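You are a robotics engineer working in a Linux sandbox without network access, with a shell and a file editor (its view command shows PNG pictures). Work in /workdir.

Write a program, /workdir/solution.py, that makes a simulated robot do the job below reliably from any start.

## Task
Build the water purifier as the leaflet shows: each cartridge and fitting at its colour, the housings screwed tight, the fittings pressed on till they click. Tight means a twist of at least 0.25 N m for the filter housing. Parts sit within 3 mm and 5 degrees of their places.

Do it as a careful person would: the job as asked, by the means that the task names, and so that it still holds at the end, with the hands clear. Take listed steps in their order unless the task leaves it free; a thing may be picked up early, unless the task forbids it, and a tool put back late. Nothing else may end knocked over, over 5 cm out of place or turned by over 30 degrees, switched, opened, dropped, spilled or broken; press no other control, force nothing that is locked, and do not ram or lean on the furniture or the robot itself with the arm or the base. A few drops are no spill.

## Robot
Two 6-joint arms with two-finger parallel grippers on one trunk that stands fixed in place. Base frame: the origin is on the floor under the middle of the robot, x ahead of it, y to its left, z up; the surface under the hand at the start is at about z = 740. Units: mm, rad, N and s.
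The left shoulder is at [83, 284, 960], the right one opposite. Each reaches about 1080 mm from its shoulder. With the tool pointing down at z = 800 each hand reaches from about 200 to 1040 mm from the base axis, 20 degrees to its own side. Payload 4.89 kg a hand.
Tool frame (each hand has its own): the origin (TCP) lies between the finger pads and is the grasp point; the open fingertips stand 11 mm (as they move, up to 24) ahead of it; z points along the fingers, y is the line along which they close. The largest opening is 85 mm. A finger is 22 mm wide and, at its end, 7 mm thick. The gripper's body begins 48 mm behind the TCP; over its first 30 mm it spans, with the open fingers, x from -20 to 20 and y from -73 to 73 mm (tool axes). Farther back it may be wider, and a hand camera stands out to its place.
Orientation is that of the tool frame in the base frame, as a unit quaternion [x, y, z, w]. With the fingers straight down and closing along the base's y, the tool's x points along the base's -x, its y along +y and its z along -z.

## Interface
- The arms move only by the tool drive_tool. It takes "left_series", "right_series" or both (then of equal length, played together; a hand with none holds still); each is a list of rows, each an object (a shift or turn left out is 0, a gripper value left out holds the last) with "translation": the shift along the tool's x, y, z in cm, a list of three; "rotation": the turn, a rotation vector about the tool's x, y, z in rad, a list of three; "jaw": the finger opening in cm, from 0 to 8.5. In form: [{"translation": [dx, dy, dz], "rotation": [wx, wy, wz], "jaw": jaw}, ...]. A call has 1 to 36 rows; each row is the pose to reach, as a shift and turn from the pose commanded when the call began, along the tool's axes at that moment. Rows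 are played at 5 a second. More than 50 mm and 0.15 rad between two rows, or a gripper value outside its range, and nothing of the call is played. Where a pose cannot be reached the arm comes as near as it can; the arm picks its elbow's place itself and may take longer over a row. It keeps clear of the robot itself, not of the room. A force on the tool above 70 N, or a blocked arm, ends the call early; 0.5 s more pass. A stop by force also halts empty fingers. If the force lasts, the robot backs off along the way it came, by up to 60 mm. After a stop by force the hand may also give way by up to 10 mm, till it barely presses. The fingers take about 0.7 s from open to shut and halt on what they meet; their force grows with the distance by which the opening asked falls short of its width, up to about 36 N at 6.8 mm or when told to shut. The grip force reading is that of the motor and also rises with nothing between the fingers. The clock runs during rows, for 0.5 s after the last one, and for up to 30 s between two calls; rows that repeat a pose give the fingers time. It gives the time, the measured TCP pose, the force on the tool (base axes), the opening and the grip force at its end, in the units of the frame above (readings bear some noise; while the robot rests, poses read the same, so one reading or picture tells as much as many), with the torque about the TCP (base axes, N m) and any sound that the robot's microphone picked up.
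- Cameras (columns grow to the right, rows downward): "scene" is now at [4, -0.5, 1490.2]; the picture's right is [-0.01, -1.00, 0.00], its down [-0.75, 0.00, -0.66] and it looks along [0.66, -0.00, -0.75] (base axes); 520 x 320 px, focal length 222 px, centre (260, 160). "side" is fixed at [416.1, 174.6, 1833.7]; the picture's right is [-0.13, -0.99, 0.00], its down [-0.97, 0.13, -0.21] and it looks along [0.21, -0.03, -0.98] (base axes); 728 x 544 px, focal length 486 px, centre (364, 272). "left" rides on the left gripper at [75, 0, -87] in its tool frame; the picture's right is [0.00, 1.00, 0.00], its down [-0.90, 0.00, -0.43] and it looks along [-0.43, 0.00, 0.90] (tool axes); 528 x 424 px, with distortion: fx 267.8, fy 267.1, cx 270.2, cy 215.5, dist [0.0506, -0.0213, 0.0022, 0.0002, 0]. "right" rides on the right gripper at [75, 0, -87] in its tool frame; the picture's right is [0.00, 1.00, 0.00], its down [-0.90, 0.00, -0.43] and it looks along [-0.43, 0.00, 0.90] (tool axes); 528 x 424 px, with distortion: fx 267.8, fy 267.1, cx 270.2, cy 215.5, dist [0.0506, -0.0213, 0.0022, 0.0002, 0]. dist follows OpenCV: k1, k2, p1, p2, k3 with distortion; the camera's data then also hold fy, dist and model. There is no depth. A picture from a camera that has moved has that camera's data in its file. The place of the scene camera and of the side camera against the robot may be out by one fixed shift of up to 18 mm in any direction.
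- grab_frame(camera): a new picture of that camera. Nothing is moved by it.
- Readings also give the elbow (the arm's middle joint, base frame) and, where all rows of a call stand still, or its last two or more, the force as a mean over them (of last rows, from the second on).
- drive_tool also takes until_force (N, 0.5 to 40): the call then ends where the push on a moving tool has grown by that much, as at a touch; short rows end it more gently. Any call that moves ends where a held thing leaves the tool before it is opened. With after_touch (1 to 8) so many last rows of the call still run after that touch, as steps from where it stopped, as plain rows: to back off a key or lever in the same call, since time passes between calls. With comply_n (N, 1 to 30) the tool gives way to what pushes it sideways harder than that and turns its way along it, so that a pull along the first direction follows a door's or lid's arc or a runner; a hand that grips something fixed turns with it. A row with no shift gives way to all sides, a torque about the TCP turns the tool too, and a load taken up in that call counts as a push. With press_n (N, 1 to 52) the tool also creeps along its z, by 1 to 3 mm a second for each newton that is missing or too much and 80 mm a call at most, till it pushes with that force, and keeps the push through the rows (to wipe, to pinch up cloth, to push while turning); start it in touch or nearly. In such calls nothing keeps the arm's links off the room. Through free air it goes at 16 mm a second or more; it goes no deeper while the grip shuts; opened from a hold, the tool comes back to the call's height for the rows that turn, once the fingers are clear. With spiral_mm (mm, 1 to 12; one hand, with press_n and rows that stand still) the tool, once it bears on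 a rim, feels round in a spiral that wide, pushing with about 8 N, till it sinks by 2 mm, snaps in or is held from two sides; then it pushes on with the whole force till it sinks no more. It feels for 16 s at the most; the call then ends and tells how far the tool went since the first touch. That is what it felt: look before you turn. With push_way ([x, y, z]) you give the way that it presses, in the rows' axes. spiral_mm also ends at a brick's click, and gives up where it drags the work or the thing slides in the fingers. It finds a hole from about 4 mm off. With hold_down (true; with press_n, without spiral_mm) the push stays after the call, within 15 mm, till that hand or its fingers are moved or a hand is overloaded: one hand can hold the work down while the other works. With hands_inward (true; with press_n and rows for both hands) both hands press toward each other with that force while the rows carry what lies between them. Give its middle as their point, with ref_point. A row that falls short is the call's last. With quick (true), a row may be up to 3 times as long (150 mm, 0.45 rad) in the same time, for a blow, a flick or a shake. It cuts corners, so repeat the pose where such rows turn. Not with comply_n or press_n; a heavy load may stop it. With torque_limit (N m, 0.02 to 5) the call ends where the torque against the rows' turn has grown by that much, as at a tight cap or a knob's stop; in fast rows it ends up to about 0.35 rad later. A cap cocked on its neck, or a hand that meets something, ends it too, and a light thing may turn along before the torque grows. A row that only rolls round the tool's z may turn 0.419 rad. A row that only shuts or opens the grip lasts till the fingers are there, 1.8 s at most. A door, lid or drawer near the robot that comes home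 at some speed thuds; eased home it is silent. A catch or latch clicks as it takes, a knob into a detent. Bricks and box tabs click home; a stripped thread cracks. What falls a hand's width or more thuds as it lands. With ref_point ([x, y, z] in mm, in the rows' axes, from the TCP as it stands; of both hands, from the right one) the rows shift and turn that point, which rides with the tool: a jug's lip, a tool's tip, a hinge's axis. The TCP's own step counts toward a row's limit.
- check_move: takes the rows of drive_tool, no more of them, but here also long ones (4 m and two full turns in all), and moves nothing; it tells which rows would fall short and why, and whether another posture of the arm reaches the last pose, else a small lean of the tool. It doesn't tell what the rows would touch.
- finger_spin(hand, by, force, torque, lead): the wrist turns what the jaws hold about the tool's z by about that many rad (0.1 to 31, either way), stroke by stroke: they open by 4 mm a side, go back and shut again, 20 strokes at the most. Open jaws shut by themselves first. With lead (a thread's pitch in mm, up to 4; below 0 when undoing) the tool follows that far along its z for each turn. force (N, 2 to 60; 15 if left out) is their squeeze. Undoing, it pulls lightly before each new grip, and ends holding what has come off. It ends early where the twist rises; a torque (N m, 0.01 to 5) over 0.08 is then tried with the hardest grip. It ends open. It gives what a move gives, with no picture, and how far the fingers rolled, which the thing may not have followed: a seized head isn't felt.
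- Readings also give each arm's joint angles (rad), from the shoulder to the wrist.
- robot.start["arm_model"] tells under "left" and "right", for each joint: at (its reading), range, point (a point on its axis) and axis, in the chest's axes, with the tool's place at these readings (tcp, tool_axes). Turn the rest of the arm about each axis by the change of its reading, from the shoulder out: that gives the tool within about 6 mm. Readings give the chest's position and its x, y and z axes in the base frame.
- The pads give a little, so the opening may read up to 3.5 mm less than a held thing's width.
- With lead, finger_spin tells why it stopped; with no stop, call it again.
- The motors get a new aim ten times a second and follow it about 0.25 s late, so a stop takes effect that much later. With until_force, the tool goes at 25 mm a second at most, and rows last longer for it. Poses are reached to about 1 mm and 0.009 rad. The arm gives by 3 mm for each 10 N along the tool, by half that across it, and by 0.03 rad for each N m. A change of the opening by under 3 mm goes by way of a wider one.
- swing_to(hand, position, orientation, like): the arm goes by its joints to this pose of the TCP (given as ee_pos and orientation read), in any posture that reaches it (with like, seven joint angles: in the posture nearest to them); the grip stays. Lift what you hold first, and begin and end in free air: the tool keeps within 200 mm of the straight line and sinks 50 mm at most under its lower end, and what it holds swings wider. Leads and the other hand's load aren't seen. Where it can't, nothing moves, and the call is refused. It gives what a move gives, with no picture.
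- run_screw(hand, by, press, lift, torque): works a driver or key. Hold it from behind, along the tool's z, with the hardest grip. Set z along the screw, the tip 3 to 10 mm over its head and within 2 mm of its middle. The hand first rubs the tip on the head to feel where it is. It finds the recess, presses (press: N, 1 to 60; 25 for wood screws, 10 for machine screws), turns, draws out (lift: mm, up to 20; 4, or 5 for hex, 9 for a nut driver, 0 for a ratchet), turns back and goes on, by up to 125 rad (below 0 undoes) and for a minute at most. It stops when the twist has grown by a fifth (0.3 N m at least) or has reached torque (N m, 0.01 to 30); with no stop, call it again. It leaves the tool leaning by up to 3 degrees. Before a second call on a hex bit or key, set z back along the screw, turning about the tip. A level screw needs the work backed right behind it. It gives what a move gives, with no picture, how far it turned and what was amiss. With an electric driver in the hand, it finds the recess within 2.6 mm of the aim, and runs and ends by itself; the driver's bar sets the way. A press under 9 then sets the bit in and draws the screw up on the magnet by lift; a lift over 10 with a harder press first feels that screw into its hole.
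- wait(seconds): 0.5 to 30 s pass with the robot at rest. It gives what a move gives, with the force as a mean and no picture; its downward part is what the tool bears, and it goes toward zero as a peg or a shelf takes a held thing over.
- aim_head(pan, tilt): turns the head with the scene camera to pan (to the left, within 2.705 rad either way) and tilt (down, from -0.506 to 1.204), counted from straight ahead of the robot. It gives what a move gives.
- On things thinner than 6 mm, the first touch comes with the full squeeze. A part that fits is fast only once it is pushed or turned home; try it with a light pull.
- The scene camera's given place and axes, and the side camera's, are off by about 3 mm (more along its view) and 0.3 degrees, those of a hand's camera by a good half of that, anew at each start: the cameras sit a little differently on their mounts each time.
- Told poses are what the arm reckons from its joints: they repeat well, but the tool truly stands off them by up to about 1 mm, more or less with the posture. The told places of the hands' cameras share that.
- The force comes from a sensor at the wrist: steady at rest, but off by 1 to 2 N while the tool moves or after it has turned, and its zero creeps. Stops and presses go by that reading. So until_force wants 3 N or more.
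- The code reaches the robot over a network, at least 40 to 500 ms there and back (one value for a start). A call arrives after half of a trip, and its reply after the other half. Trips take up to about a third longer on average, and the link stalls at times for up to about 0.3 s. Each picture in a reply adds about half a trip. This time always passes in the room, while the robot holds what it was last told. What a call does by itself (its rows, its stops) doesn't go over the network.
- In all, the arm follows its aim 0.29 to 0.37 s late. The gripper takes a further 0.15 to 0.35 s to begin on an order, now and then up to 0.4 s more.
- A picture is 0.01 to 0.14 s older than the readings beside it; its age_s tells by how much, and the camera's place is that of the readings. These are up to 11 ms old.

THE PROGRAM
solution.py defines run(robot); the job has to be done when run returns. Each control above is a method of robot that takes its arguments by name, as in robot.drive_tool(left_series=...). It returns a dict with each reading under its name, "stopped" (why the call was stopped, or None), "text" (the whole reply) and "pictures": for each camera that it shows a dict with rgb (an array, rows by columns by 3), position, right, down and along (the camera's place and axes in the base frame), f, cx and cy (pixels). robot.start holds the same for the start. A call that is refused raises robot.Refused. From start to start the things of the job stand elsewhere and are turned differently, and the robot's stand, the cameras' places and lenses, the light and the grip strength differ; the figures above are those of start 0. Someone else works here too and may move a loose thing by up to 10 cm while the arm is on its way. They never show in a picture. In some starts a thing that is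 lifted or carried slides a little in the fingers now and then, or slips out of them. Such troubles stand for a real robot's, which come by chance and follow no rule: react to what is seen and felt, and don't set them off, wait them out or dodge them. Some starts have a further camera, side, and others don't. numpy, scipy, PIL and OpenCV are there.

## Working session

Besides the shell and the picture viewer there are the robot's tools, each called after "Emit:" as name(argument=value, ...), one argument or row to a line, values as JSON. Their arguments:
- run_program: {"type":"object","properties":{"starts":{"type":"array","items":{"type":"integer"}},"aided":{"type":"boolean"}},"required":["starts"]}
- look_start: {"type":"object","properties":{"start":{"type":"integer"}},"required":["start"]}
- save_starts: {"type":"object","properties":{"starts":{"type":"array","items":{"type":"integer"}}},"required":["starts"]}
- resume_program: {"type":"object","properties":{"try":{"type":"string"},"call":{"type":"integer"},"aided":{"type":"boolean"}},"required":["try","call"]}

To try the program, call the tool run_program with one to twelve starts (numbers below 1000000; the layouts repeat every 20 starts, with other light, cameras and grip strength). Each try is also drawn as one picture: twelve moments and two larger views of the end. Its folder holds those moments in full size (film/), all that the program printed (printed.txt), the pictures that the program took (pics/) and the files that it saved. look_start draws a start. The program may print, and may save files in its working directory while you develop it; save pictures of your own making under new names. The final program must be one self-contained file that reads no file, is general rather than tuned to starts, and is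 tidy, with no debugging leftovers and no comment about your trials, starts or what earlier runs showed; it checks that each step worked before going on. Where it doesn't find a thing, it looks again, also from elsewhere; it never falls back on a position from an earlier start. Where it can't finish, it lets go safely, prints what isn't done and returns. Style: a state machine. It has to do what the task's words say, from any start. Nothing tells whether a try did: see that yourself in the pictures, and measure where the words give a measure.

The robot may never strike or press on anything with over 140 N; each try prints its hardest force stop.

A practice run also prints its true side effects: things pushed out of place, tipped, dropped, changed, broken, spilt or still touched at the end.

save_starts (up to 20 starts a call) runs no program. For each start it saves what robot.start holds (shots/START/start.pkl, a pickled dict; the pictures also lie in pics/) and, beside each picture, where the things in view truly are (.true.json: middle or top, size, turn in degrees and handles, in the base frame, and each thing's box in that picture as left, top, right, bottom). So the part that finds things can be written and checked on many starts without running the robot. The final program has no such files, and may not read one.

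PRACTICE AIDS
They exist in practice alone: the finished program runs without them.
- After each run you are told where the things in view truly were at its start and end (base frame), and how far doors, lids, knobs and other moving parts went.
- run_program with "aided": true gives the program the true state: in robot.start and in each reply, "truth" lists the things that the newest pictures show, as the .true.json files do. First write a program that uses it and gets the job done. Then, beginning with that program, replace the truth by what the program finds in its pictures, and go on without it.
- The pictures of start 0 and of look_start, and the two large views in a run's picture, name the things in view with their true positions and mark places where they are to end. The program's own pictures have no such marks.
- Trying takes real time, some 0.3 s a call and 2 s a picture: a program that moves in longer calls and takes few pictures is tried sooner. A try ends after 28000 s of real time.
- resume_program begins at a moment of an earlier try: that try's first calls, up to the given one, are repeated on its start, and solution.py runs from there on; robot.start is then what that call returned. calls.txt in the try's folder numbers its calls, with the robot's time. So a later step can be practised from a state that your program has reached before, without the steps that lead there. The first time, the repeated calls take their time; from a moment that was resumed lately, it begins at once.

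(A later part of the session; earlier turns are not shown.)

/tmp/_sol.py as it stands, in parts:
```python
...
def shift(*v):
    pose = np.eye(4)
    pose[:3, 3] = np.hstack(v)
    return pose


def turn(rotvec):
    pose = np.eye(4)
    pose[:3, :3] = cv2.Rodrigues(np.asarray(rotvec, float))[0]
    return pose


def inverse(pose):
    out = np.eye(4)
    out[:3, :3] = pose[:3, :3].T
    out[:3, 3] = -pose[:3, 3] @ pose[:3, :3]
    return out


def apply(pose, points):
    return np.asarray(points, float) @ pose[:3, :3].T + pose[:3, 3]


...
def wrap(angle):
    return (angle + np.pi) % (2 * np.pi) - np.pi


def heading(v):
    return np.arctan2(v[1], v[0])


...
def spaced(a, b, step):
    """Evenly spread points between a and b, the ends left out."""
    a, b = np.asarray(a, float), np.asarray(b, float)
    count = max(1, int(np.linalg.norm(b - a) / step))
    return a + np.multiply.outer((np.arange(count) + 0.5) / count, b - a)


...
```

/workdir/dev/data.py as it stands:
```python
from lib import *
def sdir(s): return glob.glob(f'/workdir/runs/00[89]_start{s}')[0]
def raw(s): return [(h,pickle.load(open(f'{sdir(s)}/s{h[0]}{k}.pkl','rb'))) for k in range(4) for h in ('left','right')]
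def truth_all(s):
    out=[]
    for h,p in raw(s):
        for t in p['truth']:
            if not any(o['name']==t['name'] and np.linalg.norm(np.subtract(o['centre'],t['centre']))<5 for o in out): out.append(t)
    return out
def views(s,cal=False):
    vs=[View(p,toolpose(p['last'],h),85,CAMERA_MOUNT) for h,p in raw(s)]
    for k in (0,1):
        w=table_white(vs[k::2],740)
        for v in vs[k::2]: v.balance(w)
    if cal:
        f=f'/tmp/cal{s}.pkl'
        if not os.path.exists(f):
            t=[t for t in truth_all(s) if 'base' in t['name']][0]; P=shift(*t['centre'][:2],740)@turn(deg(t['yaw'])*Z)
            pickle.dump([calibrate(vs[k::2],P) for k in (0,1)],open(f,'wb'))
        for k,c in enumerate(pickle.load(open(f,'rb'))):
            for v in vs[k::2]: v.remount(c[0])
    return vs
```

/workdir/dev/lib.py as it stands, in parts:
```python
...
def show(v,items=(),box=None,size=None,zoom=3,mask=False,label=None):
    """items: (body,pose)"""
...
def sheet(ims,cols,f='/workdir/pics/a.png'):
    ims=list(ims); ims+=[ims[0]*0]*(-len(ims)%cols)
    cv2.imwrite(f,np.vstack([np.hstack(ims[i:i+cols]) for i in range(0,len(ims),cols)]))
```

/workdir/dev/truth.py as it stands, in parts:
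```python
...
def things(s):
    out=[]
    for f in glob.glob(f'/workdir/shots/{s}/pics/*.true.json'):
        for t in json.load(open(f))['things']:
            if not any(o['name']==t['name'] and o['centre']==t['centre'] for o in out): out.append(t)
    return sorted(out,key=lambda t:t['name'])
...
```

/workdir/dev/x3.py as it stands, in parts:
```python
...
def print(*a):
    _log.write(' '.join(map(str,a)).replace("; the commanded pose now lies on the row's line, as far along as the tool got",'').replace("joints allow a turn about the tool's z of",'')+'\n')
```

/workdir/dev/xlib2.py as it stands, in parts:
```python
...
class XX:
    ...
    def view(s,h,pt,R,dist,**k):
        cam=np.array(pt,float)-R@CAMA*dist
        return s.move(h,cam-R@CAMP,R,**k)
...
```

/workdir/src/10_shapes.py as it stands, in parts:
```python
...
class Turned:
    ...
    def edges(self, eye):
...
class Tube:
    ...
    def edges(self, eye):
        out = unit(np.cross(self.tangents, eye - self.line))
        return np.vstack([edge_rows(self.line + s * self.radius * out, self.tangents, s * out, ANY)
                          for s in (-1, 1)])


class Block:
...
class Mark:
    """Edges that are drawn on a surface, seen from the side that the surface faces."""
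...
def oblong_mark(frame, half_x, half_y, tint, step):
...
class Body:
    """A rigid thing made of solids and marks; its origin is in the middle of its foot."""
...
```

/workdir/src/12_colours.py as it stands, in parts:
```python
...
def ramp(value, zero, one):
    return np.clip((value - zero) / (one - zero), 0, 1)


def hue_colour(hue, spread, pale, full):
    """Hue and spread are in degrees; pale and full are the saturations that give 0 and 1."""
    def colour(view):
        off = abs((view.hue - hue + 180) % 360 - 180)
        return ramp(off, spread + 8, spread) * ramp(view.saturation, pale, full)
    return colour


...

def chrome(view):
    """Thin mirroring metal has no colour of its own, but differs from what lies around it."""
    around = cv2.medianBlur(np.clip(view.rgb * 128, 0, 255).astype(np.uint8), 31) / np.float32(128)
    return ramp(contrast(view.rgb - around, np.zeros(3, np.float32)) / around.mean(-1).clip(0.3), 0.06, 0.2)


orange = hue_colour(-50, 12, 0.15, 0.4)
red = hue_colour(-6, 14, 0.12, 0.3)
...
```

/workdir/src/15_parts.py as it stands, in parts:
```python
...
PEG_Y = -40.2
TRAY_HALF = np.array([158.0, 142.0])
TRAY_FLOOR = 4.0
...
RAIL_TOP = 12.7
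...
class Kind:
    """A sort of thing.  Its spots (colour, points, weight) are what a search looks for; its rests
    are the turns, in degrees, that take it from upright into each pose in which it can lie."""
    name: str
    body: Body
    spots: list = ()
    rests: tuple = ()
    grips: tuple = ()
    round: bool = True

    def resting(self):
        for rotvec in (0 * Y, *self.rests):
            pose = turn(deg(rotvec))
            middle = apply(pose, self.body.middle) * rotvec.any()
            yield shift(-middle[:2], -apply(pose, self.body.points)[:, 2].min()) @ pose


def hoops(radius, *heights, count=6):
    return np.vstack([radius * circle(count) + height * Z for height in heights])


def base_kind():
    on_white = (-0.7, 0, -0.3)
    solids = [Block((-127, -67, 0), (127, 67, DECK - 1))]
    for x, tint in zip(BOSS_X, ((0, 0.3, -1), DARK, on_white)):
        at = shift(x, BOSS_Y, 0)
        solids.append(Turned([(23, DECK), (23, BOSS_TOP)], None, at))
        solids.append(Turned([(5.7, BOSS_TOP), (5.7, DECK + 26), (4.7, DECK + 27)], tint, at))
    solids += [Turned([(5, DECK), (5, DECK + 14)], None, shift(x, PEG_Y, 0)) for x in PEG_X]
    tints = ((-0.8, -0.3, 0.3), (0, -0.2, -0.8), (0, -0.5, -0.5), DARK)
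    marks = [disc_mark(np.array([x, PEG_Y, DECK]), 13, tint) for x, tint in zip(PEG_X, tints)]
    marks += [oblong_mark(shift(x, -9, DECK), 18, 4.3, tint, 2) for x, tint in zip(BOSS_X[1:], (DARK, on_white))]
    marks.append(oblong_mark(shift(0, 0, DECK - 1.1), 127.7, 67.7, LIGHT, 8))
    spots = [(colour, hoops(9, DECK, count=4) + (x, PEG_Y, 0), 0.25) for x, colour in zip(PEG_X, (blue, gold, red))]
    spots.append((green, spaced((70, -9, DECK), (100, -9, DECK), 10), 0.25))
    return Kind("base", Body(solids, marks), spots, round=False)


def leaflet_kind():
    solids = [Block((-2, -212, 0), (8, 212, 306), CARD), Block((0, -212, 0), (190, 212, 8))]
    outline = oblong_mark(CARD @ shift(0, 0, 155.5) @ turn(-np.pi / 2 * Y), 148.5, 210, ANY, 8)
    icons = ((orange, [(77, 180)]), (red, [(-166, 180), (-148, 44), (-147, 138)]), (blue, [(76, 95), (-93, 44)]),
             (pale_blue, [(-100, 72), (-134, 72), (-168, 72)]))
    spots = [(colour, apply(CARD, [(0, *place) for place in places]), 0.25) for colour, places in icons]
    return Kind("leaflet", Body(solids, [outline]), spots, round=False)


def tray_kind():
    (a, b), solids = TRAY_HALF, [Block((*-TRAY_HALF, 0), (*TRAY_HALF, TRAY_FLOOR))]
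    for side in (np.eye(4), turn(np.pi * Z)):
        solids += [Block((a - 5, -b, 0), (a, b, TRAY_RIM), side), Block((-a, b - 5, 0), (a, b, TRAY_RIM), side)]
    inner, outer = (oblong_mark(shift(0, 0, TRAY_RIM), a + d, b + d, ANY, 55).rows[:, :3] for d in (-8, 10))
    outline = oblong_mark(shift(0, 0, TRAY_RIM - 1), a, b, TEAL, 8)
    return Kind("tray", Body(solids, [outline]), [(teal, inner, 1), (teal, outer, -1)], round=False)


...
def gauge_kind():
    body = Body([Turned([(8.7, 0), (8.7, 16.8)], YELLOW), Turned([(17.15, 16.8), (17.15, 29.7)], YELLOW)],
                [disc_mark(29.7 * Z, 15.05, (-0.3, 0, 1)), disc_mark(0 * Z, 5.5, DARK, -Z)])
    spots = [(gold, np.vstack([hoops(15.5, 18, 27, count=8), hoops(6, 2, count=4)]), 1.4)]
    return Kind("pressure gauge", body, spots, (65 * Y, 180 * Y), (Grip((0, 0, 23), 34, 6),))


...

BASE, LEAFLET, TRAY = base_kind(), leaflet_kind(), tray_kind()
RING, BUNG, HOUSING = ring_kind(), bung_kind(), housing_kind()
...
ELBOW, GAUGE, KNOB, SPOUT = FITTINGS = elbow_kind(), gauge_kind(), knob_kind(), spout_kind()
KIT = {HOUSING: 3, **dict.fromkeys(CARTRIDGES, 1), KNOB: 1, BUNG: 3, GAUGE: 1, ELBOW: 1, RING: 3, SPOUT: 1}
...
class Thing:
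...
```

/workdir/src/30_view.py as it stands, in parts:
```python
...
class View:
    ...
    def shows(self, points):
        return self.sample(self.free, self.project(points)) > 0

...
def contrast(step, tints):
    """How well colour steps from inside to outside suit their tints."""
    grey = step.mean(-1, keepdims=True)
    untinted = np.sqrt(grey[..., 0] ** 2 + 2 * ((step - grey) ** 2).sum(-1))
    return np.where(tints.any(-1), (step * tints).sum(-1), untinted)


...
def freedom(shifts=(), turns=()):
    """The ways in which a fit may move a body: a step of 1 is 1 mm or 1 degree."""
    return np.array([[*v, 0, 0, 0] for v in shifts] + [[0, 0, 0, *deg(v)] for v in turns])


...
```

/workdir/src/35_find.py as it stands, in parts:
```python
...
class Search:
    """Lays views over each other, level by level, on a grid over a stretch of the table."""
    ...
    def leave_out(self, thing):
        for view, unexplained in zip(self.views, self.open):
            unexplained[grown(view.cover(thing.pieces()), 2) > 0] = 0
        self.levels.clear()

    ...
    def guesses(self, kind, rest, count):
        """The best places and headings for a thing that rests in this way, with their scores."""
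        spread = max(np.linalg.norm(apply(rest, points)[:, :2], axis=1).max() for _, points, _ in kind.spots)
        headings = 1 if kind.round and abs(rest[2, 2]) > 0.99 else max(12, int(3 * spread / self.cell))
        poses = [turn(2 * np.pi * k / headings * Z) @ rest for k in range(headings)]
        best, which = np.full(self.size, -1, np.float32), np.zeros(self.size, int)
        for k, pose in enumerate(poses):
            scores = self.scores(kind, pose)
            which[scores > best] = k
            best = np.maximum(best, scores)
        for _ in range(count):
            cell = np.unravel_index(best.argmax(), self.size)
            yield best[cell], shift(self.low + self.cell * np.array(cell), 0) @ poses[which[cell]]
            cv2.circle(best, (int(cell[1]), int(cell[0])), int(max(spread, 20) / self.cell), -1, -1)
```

```bash
cd /workdir && python - <<'EOF'
s=open('/workdir/src/15_parts.py').read()
s=s.replace("    round: bool = True\n","    round: bool = True\n    sweep: float = 180\n")
s=s.replace('return Kind("leaflet", Body(solids, [outline]), spots, round=False)','return Kind("leaflet", Body(solids, [outline]), spots, round=False, sweep=45)')
s=s.replace('(teal, outer, -1)], round=False)','(teal, outer, -1)], round=False, sweep=90)')
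s=s.replace('''pose in which it can lie."""''','''pose in which it can lie;
    its heading is within `sweep` degrees of straight ahead."""''')
open('/workdir/src/15_parts.py','w').write(s)
s=open('/workdir/src/35_find.py').read()
s=s.replace('''        headings = 1 if kind.round and abs(rest[2, 2]) > 0.99 else max(12, int(3 * spread / self.cell))
        poses = [turn(2 * np.pi * k / headings * Z) @ rest for k in range(headings)]
''','''        step = 360 if kind.round and abs(rest[2, 2]) > 0.99 else min(30, 100 * self.cell / spread)
        poses = [turn(deg(angle) * Z) @ rest for angle in np.arange(-kind.sweep, kind.sweep, step)]
''')
s+='''

class Scene:
    """What stands where on the table."""

    def __init__(self):
        self.table = 740.0
        self.things = []

    def all(self, kind):
        return [thing for thing in self.things if thing.kind is kind]

    def loose(self, kind):
        return [thing for thing in self.all(kind) if not thing.mounted]

    def besides(self, *things):
        return [thing for thing in self.things if thing not in things]

    def floor(self, point):
        on_tray = any((abs(apply(inverse(tray.pose), point)[:2]) < TRAY_HALF - 3).all() for tray in self.all(TRAY))
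        return self.table + TRAY_FLOOR * on_tray

    def settled(self, kind, pose, raised=0):
        """The pose, lowered or raised till the thing rests on the table or on a tray."""
        floor = self.table + raised if raised or kind not in KIT else self.floor(apply(pose, kind.body.middle))
        return shift(0, 0, floor - apply(pose, kind.body.points)[:, 2].min() * (kind in KIT)
                     - pose[2, 3] * (kind not in KIT)) @ pose

    def measure(self, kind, pose, views, others, reaches=(5, 3, 2)):
        """Fits a resting thing to the nearest views that show it."""
        middle = apply(pose, kind.body.middle)
        if kind in KIT:
            views = [view for view in views if view.shows(apply(pose, kind.body.points[::7])).mean() > 0.4]
        views = sorted(views, key=lambda view: np.linalg.norm(view.eye - middle))[:4]
        if not views:
            return pose, 0.0
        turns = [] if kind.round and abs(pose[2, 2]) > 0.95 else [Z]
        return fit(kind.body, pose, views, freedom([X, Y], turns), reaches, others)

    def discover(self, kind, search, report=None):
        """Adds the thing of this kind that the search shows best, if it shows one."""
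        rests = [(rest, 0) for rest in kind.resting()] + [(np.eye(4), RAIL_TOP)] * (kind is RING)
        guesses = [(score, self.settled(kind, pose, raised)) for rest, raised in rests for score, pose in
                   search.guesses(kind, shift(0, 0, self.table + (raised or 2 * (kind in KIT))) @ rest, 2)]
        enough = max(0.2, 0.6 * max(score for score, _ in guesses))
        found = []
        for score, pose in guesses:
            if score >= enough:
                middle = apply(pose, kind.body.middle)
                small = kind.body.extent < 30 and not (kind.round and abs(pose[2, 2]) > 0.95)
                for angle in range(0, 360, 90 if small else 180 if kind is HOUSING and pose[2, 2] < 0.5 else 360):
                    start = shift(middle) @ turn(deg(angle) * Z) @ shift(-middle) @ pose
                    fitted, quality = self.measure(kind, start, search.views, self.things)
                    found.append((quality + 0.5 * score + 0.04 * (pose[2, 2] > 0.95), quality, fitted, score))
        if report is not None:
            report.extend(sorted(found, key=lambda entry: -entry[0]))
        _, quality, pose, _ = max(found, key=lambda entry: entry[0], default=(0, 0, None, 0))
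        if quality < 0.3:
            return None
        self.things.append(Thing(kind, pose))
        if kind is not TRAY:
            search.leave_out(self.things[-1])
        return self.things[-1]
'''
open('/workdir/src/35_find.py','w').write(s)
EOF
cat > dev/t6.py <<'EOF'
from data import *
LO,HI=(280,-800),(1150,800)
def survey(s,verbose=True):
    vs=views(s,True); t0=time.time(); sc=Scene(); T=truth_all(s); o=[]
    sc.discover(BASE,Search(vs,LO,HI,5)); sc.discover(LEAFLET,Search(vs,LO,HI,5,sc.things))
    S=Search(vs,LO,HI,8)
    for k in range(2):
        t=sc.discover(TRAY,S); S.leave_out(t)
    S=Search(vs,LO,HI,3,[t for t in sc.things if t.kind is not TRAY])
    if len(sc.things)<4: o.append('MISSING BIG')
    for kind,n in KIT.items():
        for k in range(n):
            rep=[]; t=sc.discover(kind,S,rep)
            nm=kind.name.split()[-1 if 'cart' not in kind.name else 0][:4]
            if t is None: o.append(f'{nm} MISS {[(round(r[1],2),round(r[3],2)) for r in rep[:1]]}'); continue
            tt=min([x for x in T if x['name']==kind.name],key=lambda x:np.linalg.norm(x['centre']-t.middle),default=None)
            tilt=np.degrees(np.arccos(np.clip(t.pose[2,2],-1,1)))
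            alt=[r[0] for r in rep if abs(r[2][2,2]-t.pose[2,2])>.1 or abs(r[2][2,3]-t.pose[2,3])>5]
            e=np.linalg.norm(tt['centre']-t.middle) if tt else 0
            bad=tt and (e>5 or abs(tilt-tt['tilt'])>15 or kind is ELBOW and abs(wrap(heading(t.pose[:,0])-deg(tt['yaw'])))>.15)
            o.append(f"{nm} {rep[0][3]*100:.0f}/{rep[0][1]*100:.0f}"+(f"/{(rep[0][0]-alt[0])*100:.0f}" if alt else '')+(f' BAD e{e:.0f} t{tilt:.0f}' if bad else '')+(f" {apply(inverse(min(sc.all(TRAY),key=lambda r:r.pose[1,3]).pose),t.pose[:3,3])[:2].round()} {np.degrees(heading(t.pose[:,0])):.0f} t{tilt:.0f}" if kind is SPOUT else ''))
    if verbose: print(s,f'{time.time()-t0:.0f}s',' '.join(o),flush=True)
    return sc,vs
def one(s):
    sc,vs=survey(s); pickle.dump([(t.kind.name,t.pose) for t in sc.things],open(f'/workdir/dev/scene{s}.pkl','wb'))
if __name__=='__main__':
    from multiprocessing import Pool
    cv2.setNumThreads(1)
    Pool(2).map(one,[int(a) for a in sys.argv[1:]] or range(21,41),1)
EOF
cd dev && export OMP_NUM_THREADS=1 && python t6.py
```

```text
21 18s hous 85/72/71 hous 81/77/68 hous 84/72/73 sedi 53/77/51 carb 64/75/34 memb 84/80/84 knob 86/73/17 bung 86/84/36 bung 84/78/30 bung 84/77/37 gaug 46/72/51 elbo 89/67/22 ring 106/80/42 ring 103/82/42 ring 107/79/40 spou 68/60/34 [ 20. -29.] -90 t0
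22 19s hous 79/67/67 hous 77/65/64 hous 80/63/63 sedi 80/96/90 carb 65/93/70 memb 76/94/39 knob 91/89/55 bung 89/90/36 bung 89/89/34 bung 74/71/9 gaug 64/80/63 elbo 92/89/30 ring 105/76/47 ring 105/69/38 ring 96/71/36 spou MISS [(0.29, np.float32(0.85))]
23 19s hous 79/61/62 hous 81/61/64 hous 81/59/62 sedi 81/96/65 carb 63/86/41 memb 83/88/75 knob 94/84/54 bung 87/93/46 bung 90/84/43 bung 81/77/40 gaug 62/78/62 elbo 87/84/18 ring 108/71/49 ring 105/72/49 ring 96/75 spou 87/34 [-21. 341.] -1 t0
24 19s hous 84/74/71 hous 73/72/62 hous 76/71/63 sedi 79/88/91 carb 71/91/86 memb 82/91/72 knob 90/88/60 bung 83/94/3 bung 82/92/0 bung 79/90/46 gaug MISS [(0.04, np.float32(0.52))] elbo 86/85/19 ring 109/81/36 ring 112/79/35 ring 108/79/37 spou 73/56/35 [ 16. -30.] -91 t0
25 17s hous 86/73/78 hous 82/72/69 hous 80/73/68 sedi 63/90/70 carb 69/81/57 memb 81/89/88 knob 87/88/58 bung 83/92/37 bung 84/89/35 bung 82/89/34 gaug 117/61/43 elbo 90/70/28 ring 85/79/19 ring 94/73/18 ring 80/78/16 spou 78/45 [-113.  526.] -179 t0
26 18s hous 84/75/54 hous 82/76/54 hous 84/63/72 sedi 78/95/71 carb 70/92/69 memb 83/94/73 knob 89/90/52 bung 83/89/40 bung 86/77/30 bung 80/76/27 gaug 76/79/46 elbo 89/88/17 ring 110/74 ring 113/65 ring 104/68 spou 79/59/39 [ 18. -31.] -89 t0
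27 15s hous 82/70/68 hous 84/67/77 hous 80/65/75 sedi 81/85/76 carb 74/85/91 memb 86/85/83 knob 89/82/28 bung 90/92/23 bung 81/93/19 bung 77/79/37 gaug 47/77/55 elbo 80/69/13 ring 107/77/31 ring 104/78/31 ring 106/74/35 spou 79/40 [-168.  558.] 2 t0
28 17s hous 85/72/59 hous 81/68/69 hous 82/68/74 sedi 76/92/42 carb 66/92/46 memb 83/91/33 knob 91/87/33 bung 91/89/43 bung 85/87/38 bung 82/81/31 gaug 73/83/59 elbo 82/76/18 ring 111/72 ring 99/79 ring 108/71 spou 72/64/38 [ 19. -32.] -90 t0
29 16s hous 86/74/78 hous 81/75/76 hous 79/71/73 sedi 83/95/62 carb 70/93/97 memb 83/90/76 knob 94/80/47 bung 86/91/27 bung 90/84/22 bung 77/82/13 gaug 53/90/56 elbo 88/90/30 ring 105/82/51 ring 103/78/48 ring 100/77/53 spou 74/62/47 [ 18. -30.] -87 t0
30 14s hous 80/68/66 hous 83/66/71 hous 78/68/68 sedi 78/93/82 carb 69/95/63 memb 83/81/64 knob 93/82/47 bung 86/91/36 bung 83/92/36 bung 86/77/30 gaug 51/89/40 elbo 87/76/12 ring 101/75/23 ring 99/74/22 ring 104/71/20 spou 68/44/23 [-133.  364.] 107 t0
31 15s hous 81/69/71 hous 73/66/66 hous 75/63/68 sedi 82/95/103 carb 67/93/79 memb 81/97/99 knob 90/82/48 bung 77/99/2 BAD e4 t180 bung 88/87/41 bung 84/87/38 gaug 67/83/59 elbo 89/84/29 ring 105/81/37 ring 100/79/36 ring 103/76/37 spou 84/52 [ 17. -30.] -89 t0
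32 17s hous 81/66/66 hous 82/65/65 hous 77/64/70 sedi 54/83/54 carb 69/86/74 memb 81/91/72 knob 91/76/40 bung 78/94/41 bung 77/87/33 bung 75/86/32 gaug 69/82/61 elbo 73/74/19 ring 110/80/58 ring 105/78/50 ring 99/72/40 spou 70/66/42 [ 19. -31.] -90 t0
33 13s hous 75/74/67 hous 83/69/66 hous 76/68/68 sedi 75/95/82 carb 69/94/88 memb 80/92/75 knob 86/89/57 bung 90/94/40 bung 90/91/37 bung 85/91/34 gaug 48/88/45 elbo 92/84/17 ring 109/75/36 ring 107/74/35 ring 112/71/38 spou 67/59/26 [ 16. -30.] -89 t0
34 14s hous 80/60/59 hous 76/61/66 hous 78/60/65 sedi 64/77/48 carb 70/94/85 memb 82/91/100 knob 87/70/28 bung 86/91/49 bung 81/90/22 bung 70/78/53 gaug MISS [(0.17, np.float32(0.54))] elbo 86/60/15 ring 103/74/27 ring 93/79/33 ring 94/76/33 spou 73/40/24 [-158.   38.] 6 t0
35 13s hous 73/69/66 hous 70/74/72 hous 79/68/77 sedi 83/92/71 carb 66/92/84 memb 87/86/91 knob 86/80/28 bung 81/97/40 bung 83/89/33 bung 80/87/29 gaug 47/82/61 elbo 91/86/32 ring 107/78/26 ring 105/74/21 ring 103/65/20 spou 83/40/28 [-91. 292.] -175 t0
36 14s hous 85/64/61 hous 71/70/60 hous 76/67/70 sedi 84/94/93 carb 74/87/82 memb 84/91/94 knob 93/88/60 bung 86/88/34 bung 89/82/31 bung 79/86/29 gaug 61/87/58 elbo 73/71/23 ring 113/74/29 ring 106/79/31 ring 107/76/28 spou 74/60/27 [ 18. -31.] -89 t0
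37 15s hous 85/64/67 hous 83/61/73 hous 79/62/71 sedi 67/90/80 carb 65/91/70 memb 85/80/78 knob 90/79/42 bung 86/89/31 bung 82/89/30 bung 84/85/42 gaug 46/81/60 elbo 85/78/29 ring 109/72/34 ring 106/73/34 ring 108/70/32 spou 87/39/22 [-163.  548.] -1 t0
38 15s hous 80/71/61 hous 78/72/72 hous 73/72/70 sedi 79/87/79 carb 68/89/87 memb 84/91/90 knob 89/91/50 bung 89/93/55 bung 92/88/27 bung 71/76/27 gaug 63/81/56 elbo 89/83/24 ring 104/78/35 ring 104/81/37 ring 111/74 spou 81/55 [-184.  531.] -179 t0
39 17s hous 77/70/66 hous 80/66/64 hous 83/67/67 sedi 79/94/68 carb 64/93/62 memb 76/82/60 knob 92/86/24 bung 84/88/19 bung 82/86/16 bung 76/78/5 gaug 54/85/65 elbo 89/89/18 ring 111/75/60 ring 104/76/57 ring 109/70 spou 62/56/25 [ 18. -31.] -89 t0
40 16s hous 81/71/63 hous 81/72/64 hous 80/71/76 sedi 78/90/68 carb 78/84/84 memb 85/92/78 knob 93/76/42 bung 85/94/41 bung 85/84/29 bung 81/77/22 gaug 69/76/49 elbo 91/83/29 ring 116/78/54 ring 115/77/55 ring 111/79/55 spou 68/50/28 [ 20. -30.] -90 t0
```

```bash
cd /workdir && cat > dev/t7.py <<'EOF'
from t6 import *
ims=[]
for s in (24,34):
    vs=views(s,True)
    S=Search(vs,LO,HI,3)
    print([(round(float(a),2),p[:2,3]) for a,p in S.guesses(GAUGE,shift(0,0,742),5)])
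    for v in (vs[5],vs[3]) if s==24 else (vs[3],vs[6]):
        ims.append(show(v,zoom=.9)); 
        for c in (gold,chrome): ims.append(cv2.resize(cv2.cvtColor((c(v)*v.free*255).astype(np.uint8)[::-1,::-1],cv2.COLOR_GRAY2BGR),ims[0].shape[1::-1]))
sheet(ims,3)
EOF
cd dev && python t7.py
```

```text
[(0.67, array([ 535., -326.])), (0.52, array([ 934., -767.])), (0.46, array([ 943., -785.])), (0.45, array([ 547., -341.])), (0.45, array([ 913., -758.]))]
[(0.56, array([ 886., -698.])), (0.54, array([ 883., -755.])), (0.53, array([ 883., -725.])), (0.53, array([ 769., -410.])), (0.52, array([ 883., -776.]))]
```

View /workdir/pics/a.png

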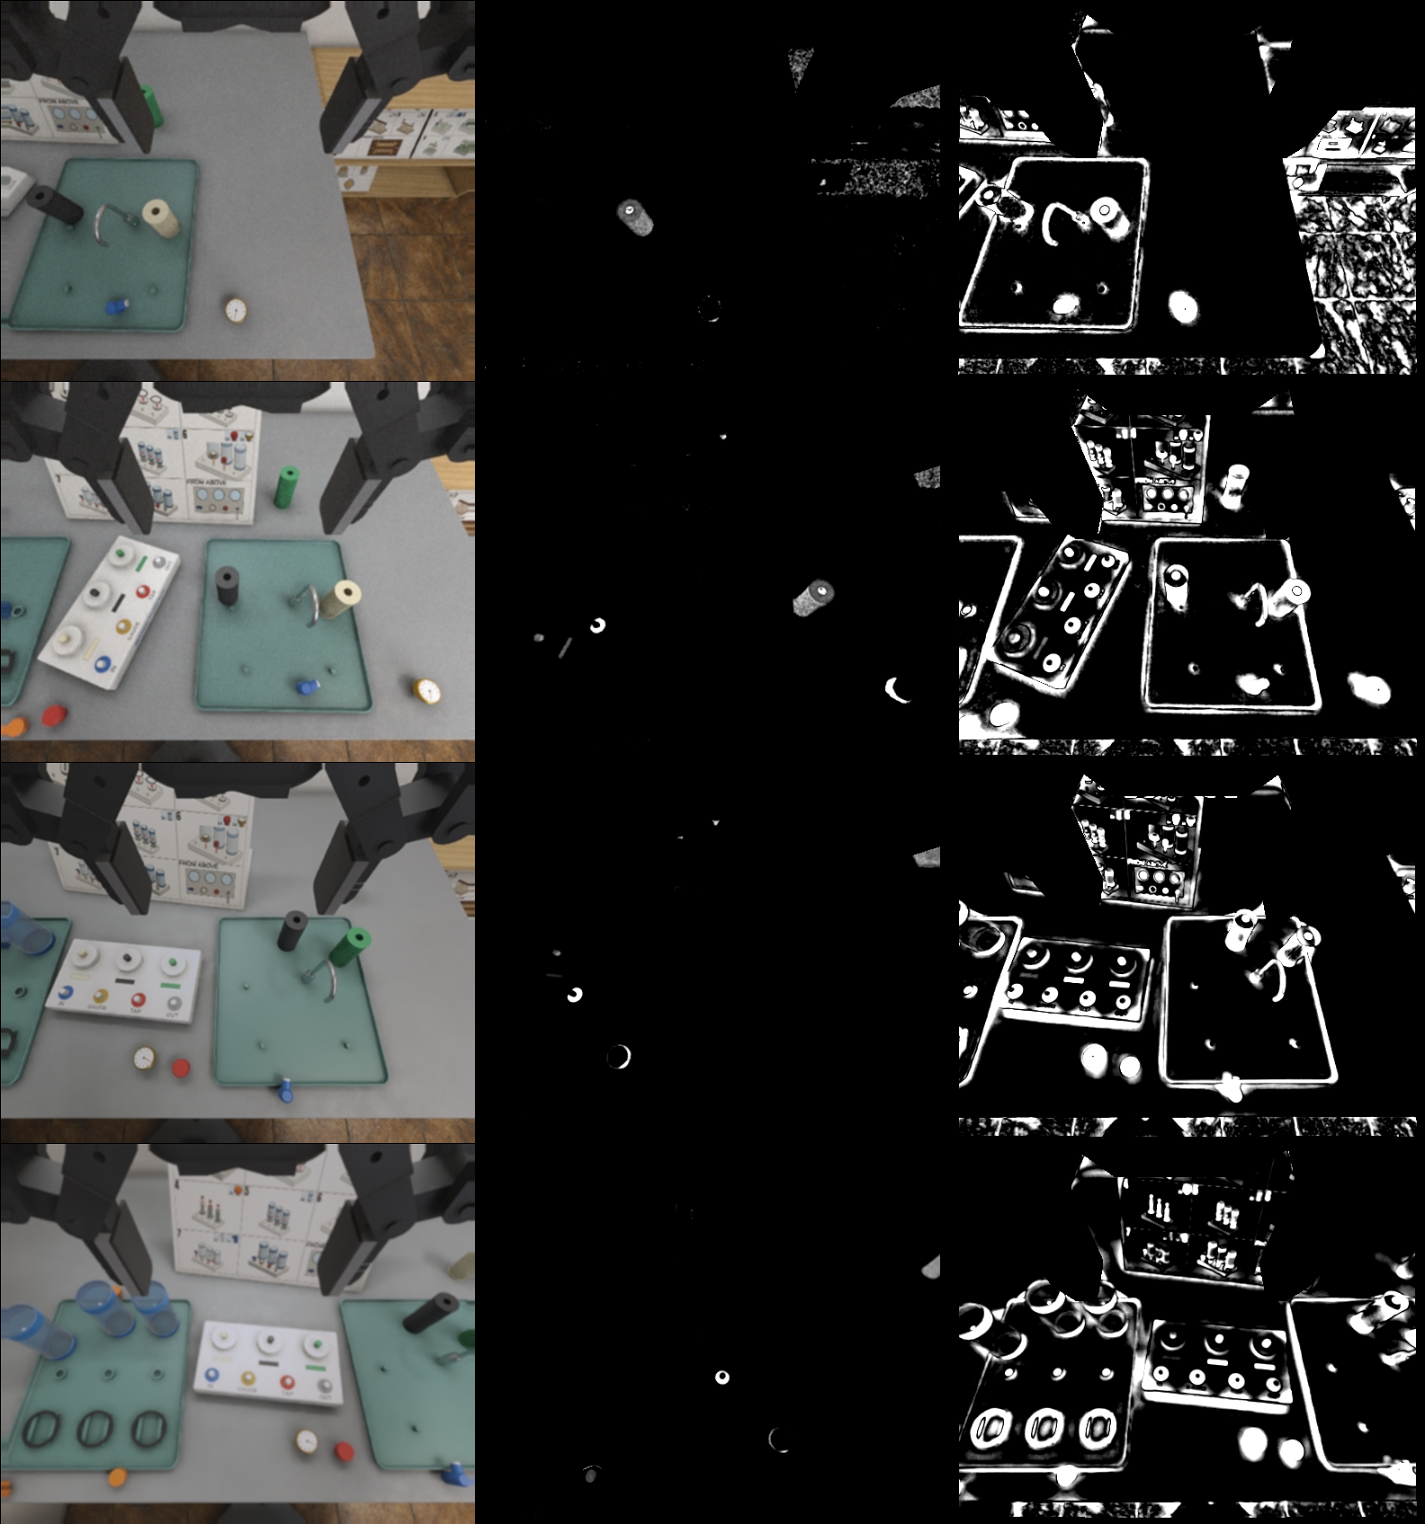

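```bash
cd /workdir && python - <<'EOF'
s=open('/workdir/src/12_colours.py').read()
a=s.index('def chrome'); b=s.index('orange = ')
s=s[:a]+'''def relief(view):
    """By what share each pixel's red, green and blue exceed those of its surroundings."""
    around = cv2.medianBlur(np.clip(view.rgb * 128, 0, 255).astype(np.uint8), 45) / np.float32(128)
    return (view.rgb - around) / around.mean(-1, keepdims=True).clip(0.3)


def bright(view):
    return ramp(relief(view).min(-1), 0.1, 0.3)


def chrome(view):
    """Thin mirroring metal has no colour of its own, but differs from what lies around it."""
    return ramp(contrast(relief(view), np.zeros(3, np.float32)), 0.06, 0.2)


'''+s[b:]+"brown = hue_colour(-52, 20, 0.1, 0.18)\n"
open('/workdir/src/12_colours.py','w').write(s)
s=open('/workdir/src/15_parts.py').read()
s=s.replace("hoops(6, 2, count=4)]), 1.4)]","hoops(6, 2, count=4)]), 1),\n             (bright, hoops(9, 30), 0.4), (gold, hoops(30, 27), -0.6), (bright, hoops(26, 30), -0.4)]")
s=s.replace("TRAY_HALF = ","TABLE_HALF_WIDTH = 700.0\nTRAY_HALF = ")
s=s.replace("def base_kind():",'''def table_kind():
    """The origin is in the middle of the top's front edge; the floor shows before it and on its right."""
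    def border(out):
        corner = np.array([-out, -TABLE_HALF_WIDTH - out, 0])
        return np.vstack([spaced(corner, corner + 1100 * Y, 70), spaced(corner, corner + 400 * X, 40)])

    outline = oblong_mark(shift(1000, 0, 0), 1000, TABLE_HALF_WIDTH, (-1, 0, 1.3), 15)
    near = (outline.rows[:, 0] < 400) & (outline.rows[:, 1] < 400)
    top = Block((0, -TABLE_HALF_WIDTH, -30), (900, TABLE_HALF_WIDTH, 0))
    spots = [(brown, border(8), 1), (brown, border(-8), -1)]
    return Kind("table", Body([top], [Mark(outline.rows[near], Z)]), spots, round=False, sweep=15)


def base_kind():''')
s=s.replace("BASE, LEAFLET, TRAY = base_kind(),","TABLE, BASE, LEAFLET, TRAY = table_kind(), base_kind(),")
s=s.replace('''    (a, b), solids = TRAY_HALF, [Block((*-TRAY_HALF, 0), (*TRAY_HALF, TRAY_FLOOR))]
''','''    (a, b), solids = TRAY_HALF, []
''')
open('/workdir/src/15_parts.py','w').write(s)
s=open('/workdir/src/35_find.py').read()
a=s.index('class Scene:')
s=s[:a]+'''class Scene:
    """What stands where on the table."""

    def __init__(self):
        self.level = 740.0
        self.table = None
        self.things = []

    def all(self, kind):
        return [thing for thing in self.things if thing.kind is kind]

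    def loose(self, kind):
        return [thing for thing in self.all(kind) if not thing.mounted]

    def besides(self, *things):
        return [thing for thing in self.things if thing not in things]

    def margin(self, points):
        """How far points are inside the table's edges."""
        local = apply(inverse(self.table), points)
        return np.minimum(local[..., 0], TABLE_HALF_WIDTH - abs(local[..., 1]))

    def floor(self, points):
        on_tray = [(abs(apply(inverse(tray.pose), points)[..., :2]) < TRAY_HALF - 3).all(-1) for tray in self.all(TRAY)]
        return self.level + TRAY_FLOOR * np.any(on_tray, axis=0)

    def settled(self, kind, pose):
        """The pose, lowered or raised till the part rests on the table or on a tray."""
        floor = self.floor(apply(pose, kind.body.middle))
        return shift(0, 0, floor - apply(pose, kind.body.points)[:, 2].min()) @ pose

    def furniture(self, kind, search):
        """The pose of a large thing, or None."""
        fits = [measure(kind, pose, search.views, self.things, (8, 4, 2))
                for score, pose in search.guesses(kind, shift(0, 0, self.level), 2) if score > 0.3]
        pose, quality = max(fits, key=lambda entry: entry[1], default=(None, 0))
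        return pose if quality > 0.3 else None

    def readings(self, kind, search, rests):
        """The poses that a part may have by the search's views, each with its merit and its quality."""
        guesses = []
        for rest, raised in rests:
            for score, pose in search.guesses(kind, shift(0, 0, self.level + max(raised, 2)) @ rest, 3):
                if self.margin(pose[:3, 3]) > 0:
                    guesses.append((score, pose if raised else self.settled(kind, pose)))
        enough = 0.6 * max([0.4] + [score for score, _ in guesses])
        for score, pose in guesses:
            for start in variants(kind, pose) if score >= enough else ():
                fitted, quality = measure(kind, start, search.views, self.things)
                yield quality + 0.5 * score + 0.1 * (pose[2, 2] > 0.95), quality, fitted

    def discover(self, kind, search, report=None):
        """Adds the part of this kind that the search shows best, if it shows one."""
        standing, *tipped = [(rest, 0) for rest in kind.resting()]
        found = list(self.readings(kind, search, [standing] + [(np.eye(4), RAIL_TOP)] * (kind is RING)))
        if kind.body.extent < 30 or all(quality < 0.5 for _, quality, _ in found):
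            found += self.readings(kind, search, tipped)
        if report is not None:
            report.extend(sorted(found, key=lambda entry: -entry[0]))
        _, quality, pose = max(found, key=lambda entry: entry[0], default=(0, 0, None))
        if quality < 0.35:
            return None
        self.things.append(Thing(kind, pose))
        search.leave_out(self.things[-1])
        return self.things[-1]
'''
s=s.replace('''class Scene:''','''def has_heading(kind, pose):
    return not kind.round or abs(pose[2, 2]) < 0.95


def variants(kind, pose):
    """A guessed pose, and the turns of it that colour alone cannot tell from it."""
    step = 360
    if has_heading(kind, pose):
        step = 90 if kind.body.extent < 30 else 180 if kind is HOUSING else 360
    middle = apply(pose, kind.body.middle)
    return [shift(middle) @ turn(deg(angle) * Z) @ shift(-middle) @ pose for angle in range(0, 360, step)]


def measure(kind, pose, views, others, reaches=(5, 3, 2)):
    """Fits a resting thing to the nearest views that show it."""
    if kind in KIT:
        views = [view for view in views if view.shows(apply(pose, kind.body.points[::7])).mean() > 0.4]
        views = sorted(views, key=lambda view: np.linalg.norm(view.eye - pose[:3, 3]))[:4]
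    if not views:
        return pose, 0.0
    return fit(kind.body, pose, views, freedom([X, Y], [Z] * has_heading(kind, pose)), reaches, others)


class Scene:''')
s=s.replace("step = 360 if kind.round and abs(rest[2, 2]) > 0.99 else min(30, 100 * self.cell / spread)","step = min(30, 100 * self.cell / spread) if has_heading(kind, rest) else 360")
s=s.replace("return not kind.round or abs(pose[2, 2]) < 0.95","return not kind.round or bool(abs(pose[2, 2]) < 0.95)")
open('/workdir/src/35_find.py','w').write(s)
s=open('/workdir/dev/t6.py').read()
a=s.index("    sc.discover(BASE"); b=s.index("    for kind,n in KIT")
s=s[:a]+'''    S=Search(vs,(250,-900),(1150,900),5); sc.table=sc.furniture(TABLE,S); o.append(f"table {sc.table[:2,3].round()} {np.degrees(heading(sc.table[:,0])):.1f}")
    for kind in (BASE,LEAFLET,TRAY,TRAY):
        sc.things.append(Thing(kind,sc.furniture(kind,S))); S.leave_out(sc.things[-1])
    o.append(f"leaf {sc.things[1].pose[:2,3].round()}")
    S=Search(vs,LO,HI,3,sc.things)
'''+s[b:]
s=s.replace('''f"{nm} {rep[0][3]*100:.0f}/{rep[0][1]*100:.0f}"+''','''f"{nm[:2]} {rep[0][1]*100:.0f}"+''').replace("(round(r[1],2),round(r[3],2))","round(r[1],2)")
open('/workdir/dev/t6.py','w').write(s)
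EOF
cd dev && export OMP_NUM_THREADS=1 && python t6.py
```

```text
21 11s table [427.  31.] -0.2 leaf [816.  57.] ho 77 ho 72 ho 72 se 77 ca 75 me 80 kn 73/11 bu 78/36 bu 83/39 bu 77/43 ga 72/67 el 69/29 ri 82/42 ri 80/42 ri 79/40 sp 60 [ 19. -29.] -90 t0
22 14s table [ 520. -169.] -0.0 leaf [ 943. -175.] ho 67 ho 65 ho 63 se 96 ca 93 me 94 kn 89/59 bu 90/42 bu 89/40 bu 71/16 ga 80/77 el 89/36 ri 76/44 ri 69/38 ri 71/36 spou MISS [0.29]
23 12s table [ 474. -119.] -0.1 leaf [ 890. -151.] ho 61 ho 61 ho 59 se 96 ca 86 me 88 kn 84/60 bu 93/53 bu 84/40 bu 77/57 ga 78/69 el 80/20 ri 71/49 ri 72/49 ri 75 sp 64 [ 18. -31.] -89 t0
24 12s table [328.  31.] -0.0 leaf [733.  17.] ho 74 ho 72 ho 71 se 88 ca 91 me 91 kn 88/66 bu 92/6 bu 90/41 bu 94/43 ga 79/59 el 85/25 ri 81/36 ri 79/35 ri 79/37 sp 56 [ 16. -30.] -91 t0
25 12s table [379. -20.] -0.1 leaf [818.  28.] ho 73 ho 73 ho 72 se 90 ca 81 me 89 kn 88/50 bu 92/43 bu 89/41 bu 89/40 ga 61/29 el 70/32 ri 79/19 ri 73/18 ri 78/16 sp 43 [-170.   86.] 180 t0
26 14s table [ 521. -119.] 0.2 leaf [ 965. -122.] ho 75 ho 76 ho 63 se 95 ca 92 me 94 kn 90/54 bu 77/37 bu 88/33 bu 76/33 ga 79/69 el 88/23 ri 74 ri 65 ri 68 sp 59 [ 18. -31.] -89 t0
27 11s table [ 376. -120.] -0.0 leaf [ 811. -131.] ho 70 ho 67 ho 65 se 85 ca 85 me 85 kn 82/34 bu 93/25 bu 92/21 bu 79/31 ga 77/61 el 69/19 ri 77/31 ri 78/31 ri 74/35 sp 61 [ 19. -31.] -89 t0
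28 14s table [ 520. -167.] 0.1 leaf [ 924. -109.] ho 72 ho 68 ho 68 se 92 ca 92 me 91 kn 87/45 bu 89/49 bu 87/44 bu 81/37 ga 83/76 el 76/24 ri 79 ri 72 ri 71 sp 64 [ 19. -33.] -90 t0
29 14s table [475. -19.] -0.0 leaf [893.   2.] ho 74 ho 75 ho 71 se 95 ca 93 me 90 kn 80/53 bu 91/33 bu 84/20 bu 82/19 ga 90/69 el 90/36 ri 82/51 ri 78/48 ri 77/53 sp 62 [ 18. -30.] -87 t0
30 11s table [ 426. -170.] -0.1 leaf [ 860. -117.] ho 68 ho 66 ho 68 se 93 ca 95 me 81 kn 82/53 bu 92/42 bu 91/49 bu 77/34 ga 89/80 el 76/18 ri 75/23 ri 74/22 ri 71/20 sp 50 [ 17. -31.] -93 t0
31 12s table [378.  32.] -0.0 leaf [784.  65.] ho 69 ho 66 ho 63 se 95 ca 93 me 97 kn 82/54 bu 97/8 bu 87/47 bu 87/45 ga 83/72 el 84/35 ri 81/37 ri 79/36 ri 76/37 sp 52 [ 17. -30.] -89 t0
32 14s table [520. -71.] -0.1 leaf [942. -68.] ho 66 ho 65 ho 64 se 83 ca 86 me 91 kn 76/46 bu 87/39 bu 86/38 bung MISS [] ga 82/68 el 74/24 ri 80/58 ri 78/50 ri 72/40 sp 66 [ 20. -31.] -90 t0
33 11s table [ 328. -119.] -0.0 leaf [ 749. -196.] ho 69 ho 74 ho 68 se 95 ca 94 me 92 kn 89/56 bu 94/46 bu 91/40 bung MISS [] ga 88/54 el 84/23 ri 75/37 ri 74/35 ri 71/38 spou MISS [0.33]
34 11s table [329.  31.] -0.1 leaf [741.  38.] ho 60 ho 60 ho 61 se 77 ca 94 me 91 kn 70/34 bu 90/28 bu 91/27 bu 78 ga 73/50 el 59/16 ri 74/27 ri 79/33 ri 76/33 sp 63 [ 16. -30.] -89 t0
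35 13s table [328. -70.] -0.1 leaf [720. -63.] ho 74 ho 69 ho 68 se 92 ca 92 me 87 kn 80/34 bu 97/45 bu 89/39 bu 87/35 ga 82/59 el 86/38 ri 78/26 ri 74/21 ri 65/20 spou MISS [0.25]
36 10s table [328. -20.] -0.1 leaf [713. -13.] ho 64 ho 70 ho 67 se 94 ca 87 me 91 kn 88/66 bu 88/40 bu 82/36 bu 86/35 ga 87/76 el 71/29 ri 79/31 ri 74/29 ri 76/28 sp 60 [ 18. -31.] -89 t0
37 11s table [ 377. -170.] -0.1 leaf [ 817. -117.] ho 64 ho 61 ho 62 se 90 ca 91 me 80 kn 79/48 bu 89/36 bu 85/48 bu 89/51 ga 81/67 el 78/35 ri 73/34 ri 72/34 ri 70/32 sp 44/24 [-161.  702.] -0 t0
38 11s table [378. -19.] 0.1 leaf [808. -35.] ho 71 ho 72 ho 72 se 87 ca 89 me 91 kn 90/50 bu 93/36 bu 88/31 bu 76/21 ga 81/61 el 83/30 ri 81/37 ri 78/37 ri 74 sp 55 [ 19. -29.] -91 t0
39 11s table [526. -67.] -0.5 leaf [943. -91.] ho 70 ho 66 ho 67 se 94 ca 93 me 82 kn 86/30 bu 88/25 bu 86/22 bu 78/11 ga 85/58 el 89/24 ri 75/60 ri 76/57 ri 70 sp 57 [ 18. -31.] -90 t0
40 13s table [474.  32.] -0.2 leaf [864.  78.] ho 71 ho 72 ho 71 se 90 ca 84 me 92 kn 76/48 bu 94/45 bu 84/35 bu 77/28 ga 76/55 el 83/35 ri 78/54 ri 77/55 ri 79/55 spou MISS [0.24]
```

```bash
cd /workdir && cat > dev/t7.py <<'EOF'
from t6 import *
KN={k.name:k for k in (BASE,LEAFLET,TRAY,*KIT)}
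ims=[]
for s in (22,25,33,35,37,40):
    vs=views(s,True); th=[Thing(KN[n],p) for n,p in pickle.load(open(f'scene{s}.pkl','rb')) if n!='spout']
    tray=min([t for t in th if t.kind is TRAY],key=lambda r:r.pose[1,3]); P=tray.pose@shift(18,-30.5,4)@turn(-np.pi/2*Z)
    S=Search(vs,LO,HI,3,th)
    print(s,P[:2,3],[(round(float(a),2),p[:2,3]) for a,p in S.guesses(SPOUT,shift(0,0,742),5)],measure(SPOUT,P,vs,th)[1])
    S2=Search(vs,P[:2,3]-90,P[:2,3]+90,3,th); print('   ',[(round(float(a),2),p[:2,3],np.degrees(heading(p[:,0]))) for a,p in S2.guesses(SPOUT,shift(0,0,742),2)])
    k=np.argsort([np.linalg.norm(v.eye-P[:3,3])+1000*(1-v.shows(apply(P,SPOUT.body.points)).mean()) for v in vs])[0]; v=vs[k]
    ims.append(show(v,zoom=.9)); ims.append(cv2.resize(cv2.cvtColor((chrome(v)*S.open[k]*215+40*S.open[k]).astype(np.uint8)[::-1,::-1],cv2.COLOR_GRAY2BGR),ims[0].shape[1::-1]))
sheet(ims,4)
EOF
cd dev && python t7.py
```

```text
22 [ 748.12 -489.86] [(0.85, array([ 679., -200.])), (0.85, array([676., -95.])), (0.79, array([ 682., -263.])), (0.75, array([ 748., -494.])), (0.69, array([514., 526.]))] 0.6429824341804119
    [(0.76, array([ 745.12, -492.86]), np.float64(-97.04539253826587)), (0.48, array([ 685.12, -489.86]), np.float64(93.26223634453595))]
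25 [ 586.26 -320.15] [(0.79, array([427., -38.])), (0.74, array([ 388., -221.])), (0.71, array([415., 283.])), (0.7, array([ 427., -107.])), (0.7, array([ 388., -305.]))] 0.5253480648311467
    [(0.67, array([ 583.26, -320.15]), np.float64(-87.28602695453245)), (0.36, array([ 523.26, -323.15]), np.float64(93.26223634453595))]
33 [ 532.39 -439.67] [(0.79, array([ 424., -185.])), (0.73, array([ 352., -398.])), (0.71, array([ 421., -125.])), (0.71, array([358.,  97.])), (0.69, array([ 421., -245.]))] 0.5945779060845687
    [(0.7, array([ 526.39, -439.67]), np.float64(-92.16570974639916)), (0.44, array([ 466.39, -442.67]), np.float64(93.26223634453595))]
35 [ 550.33 -390.57] [(0.85, array([439.,  -2.])), (0.84, array([433., -74.])), (0.78, array([ 430., -152.])), (0.71, array([ 547., -389.])), (0.67, array([ 727., -767.]))] 0.5822728427823097
    [(0.67, array([ 547.33, -390.57]), np.float64(-87.28602695453245)), (0.41, array([ 487.33, -393.57]), np.float64(93.26223634453595))]
37 [ 601.96 -491.34] [(0.84, array([415., 124.])), (0.83, array([415.,  61.])), (0.83, array([415., 238.])), (0.79, array([ 418., -389.])), (0.79, array([ 418., -452.]))] 0.5792758298038719
    [(0.73, array([ 598.96, -491.34]), np.float64(-92.16570974639916)), (0.48, array([ 538.96, -488.34]), np.float64(88.38255355266926))]
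40 [ 696.15 -290.02] [(0.69, array([607., 124.])), (0.66, array([ 784., -782.])), (0.64, array([598.,  22.])), (0.64, array([ 697., -287.])), (0.63, array([460., 532.]))] 0.5050725463738145
    [(0.64, array([ 696.15, -287.02]), np.float64(-87.28602695453245)), (0.41, array([ 636.15, -290.02]), np.float64(93.26223634453595))]
```

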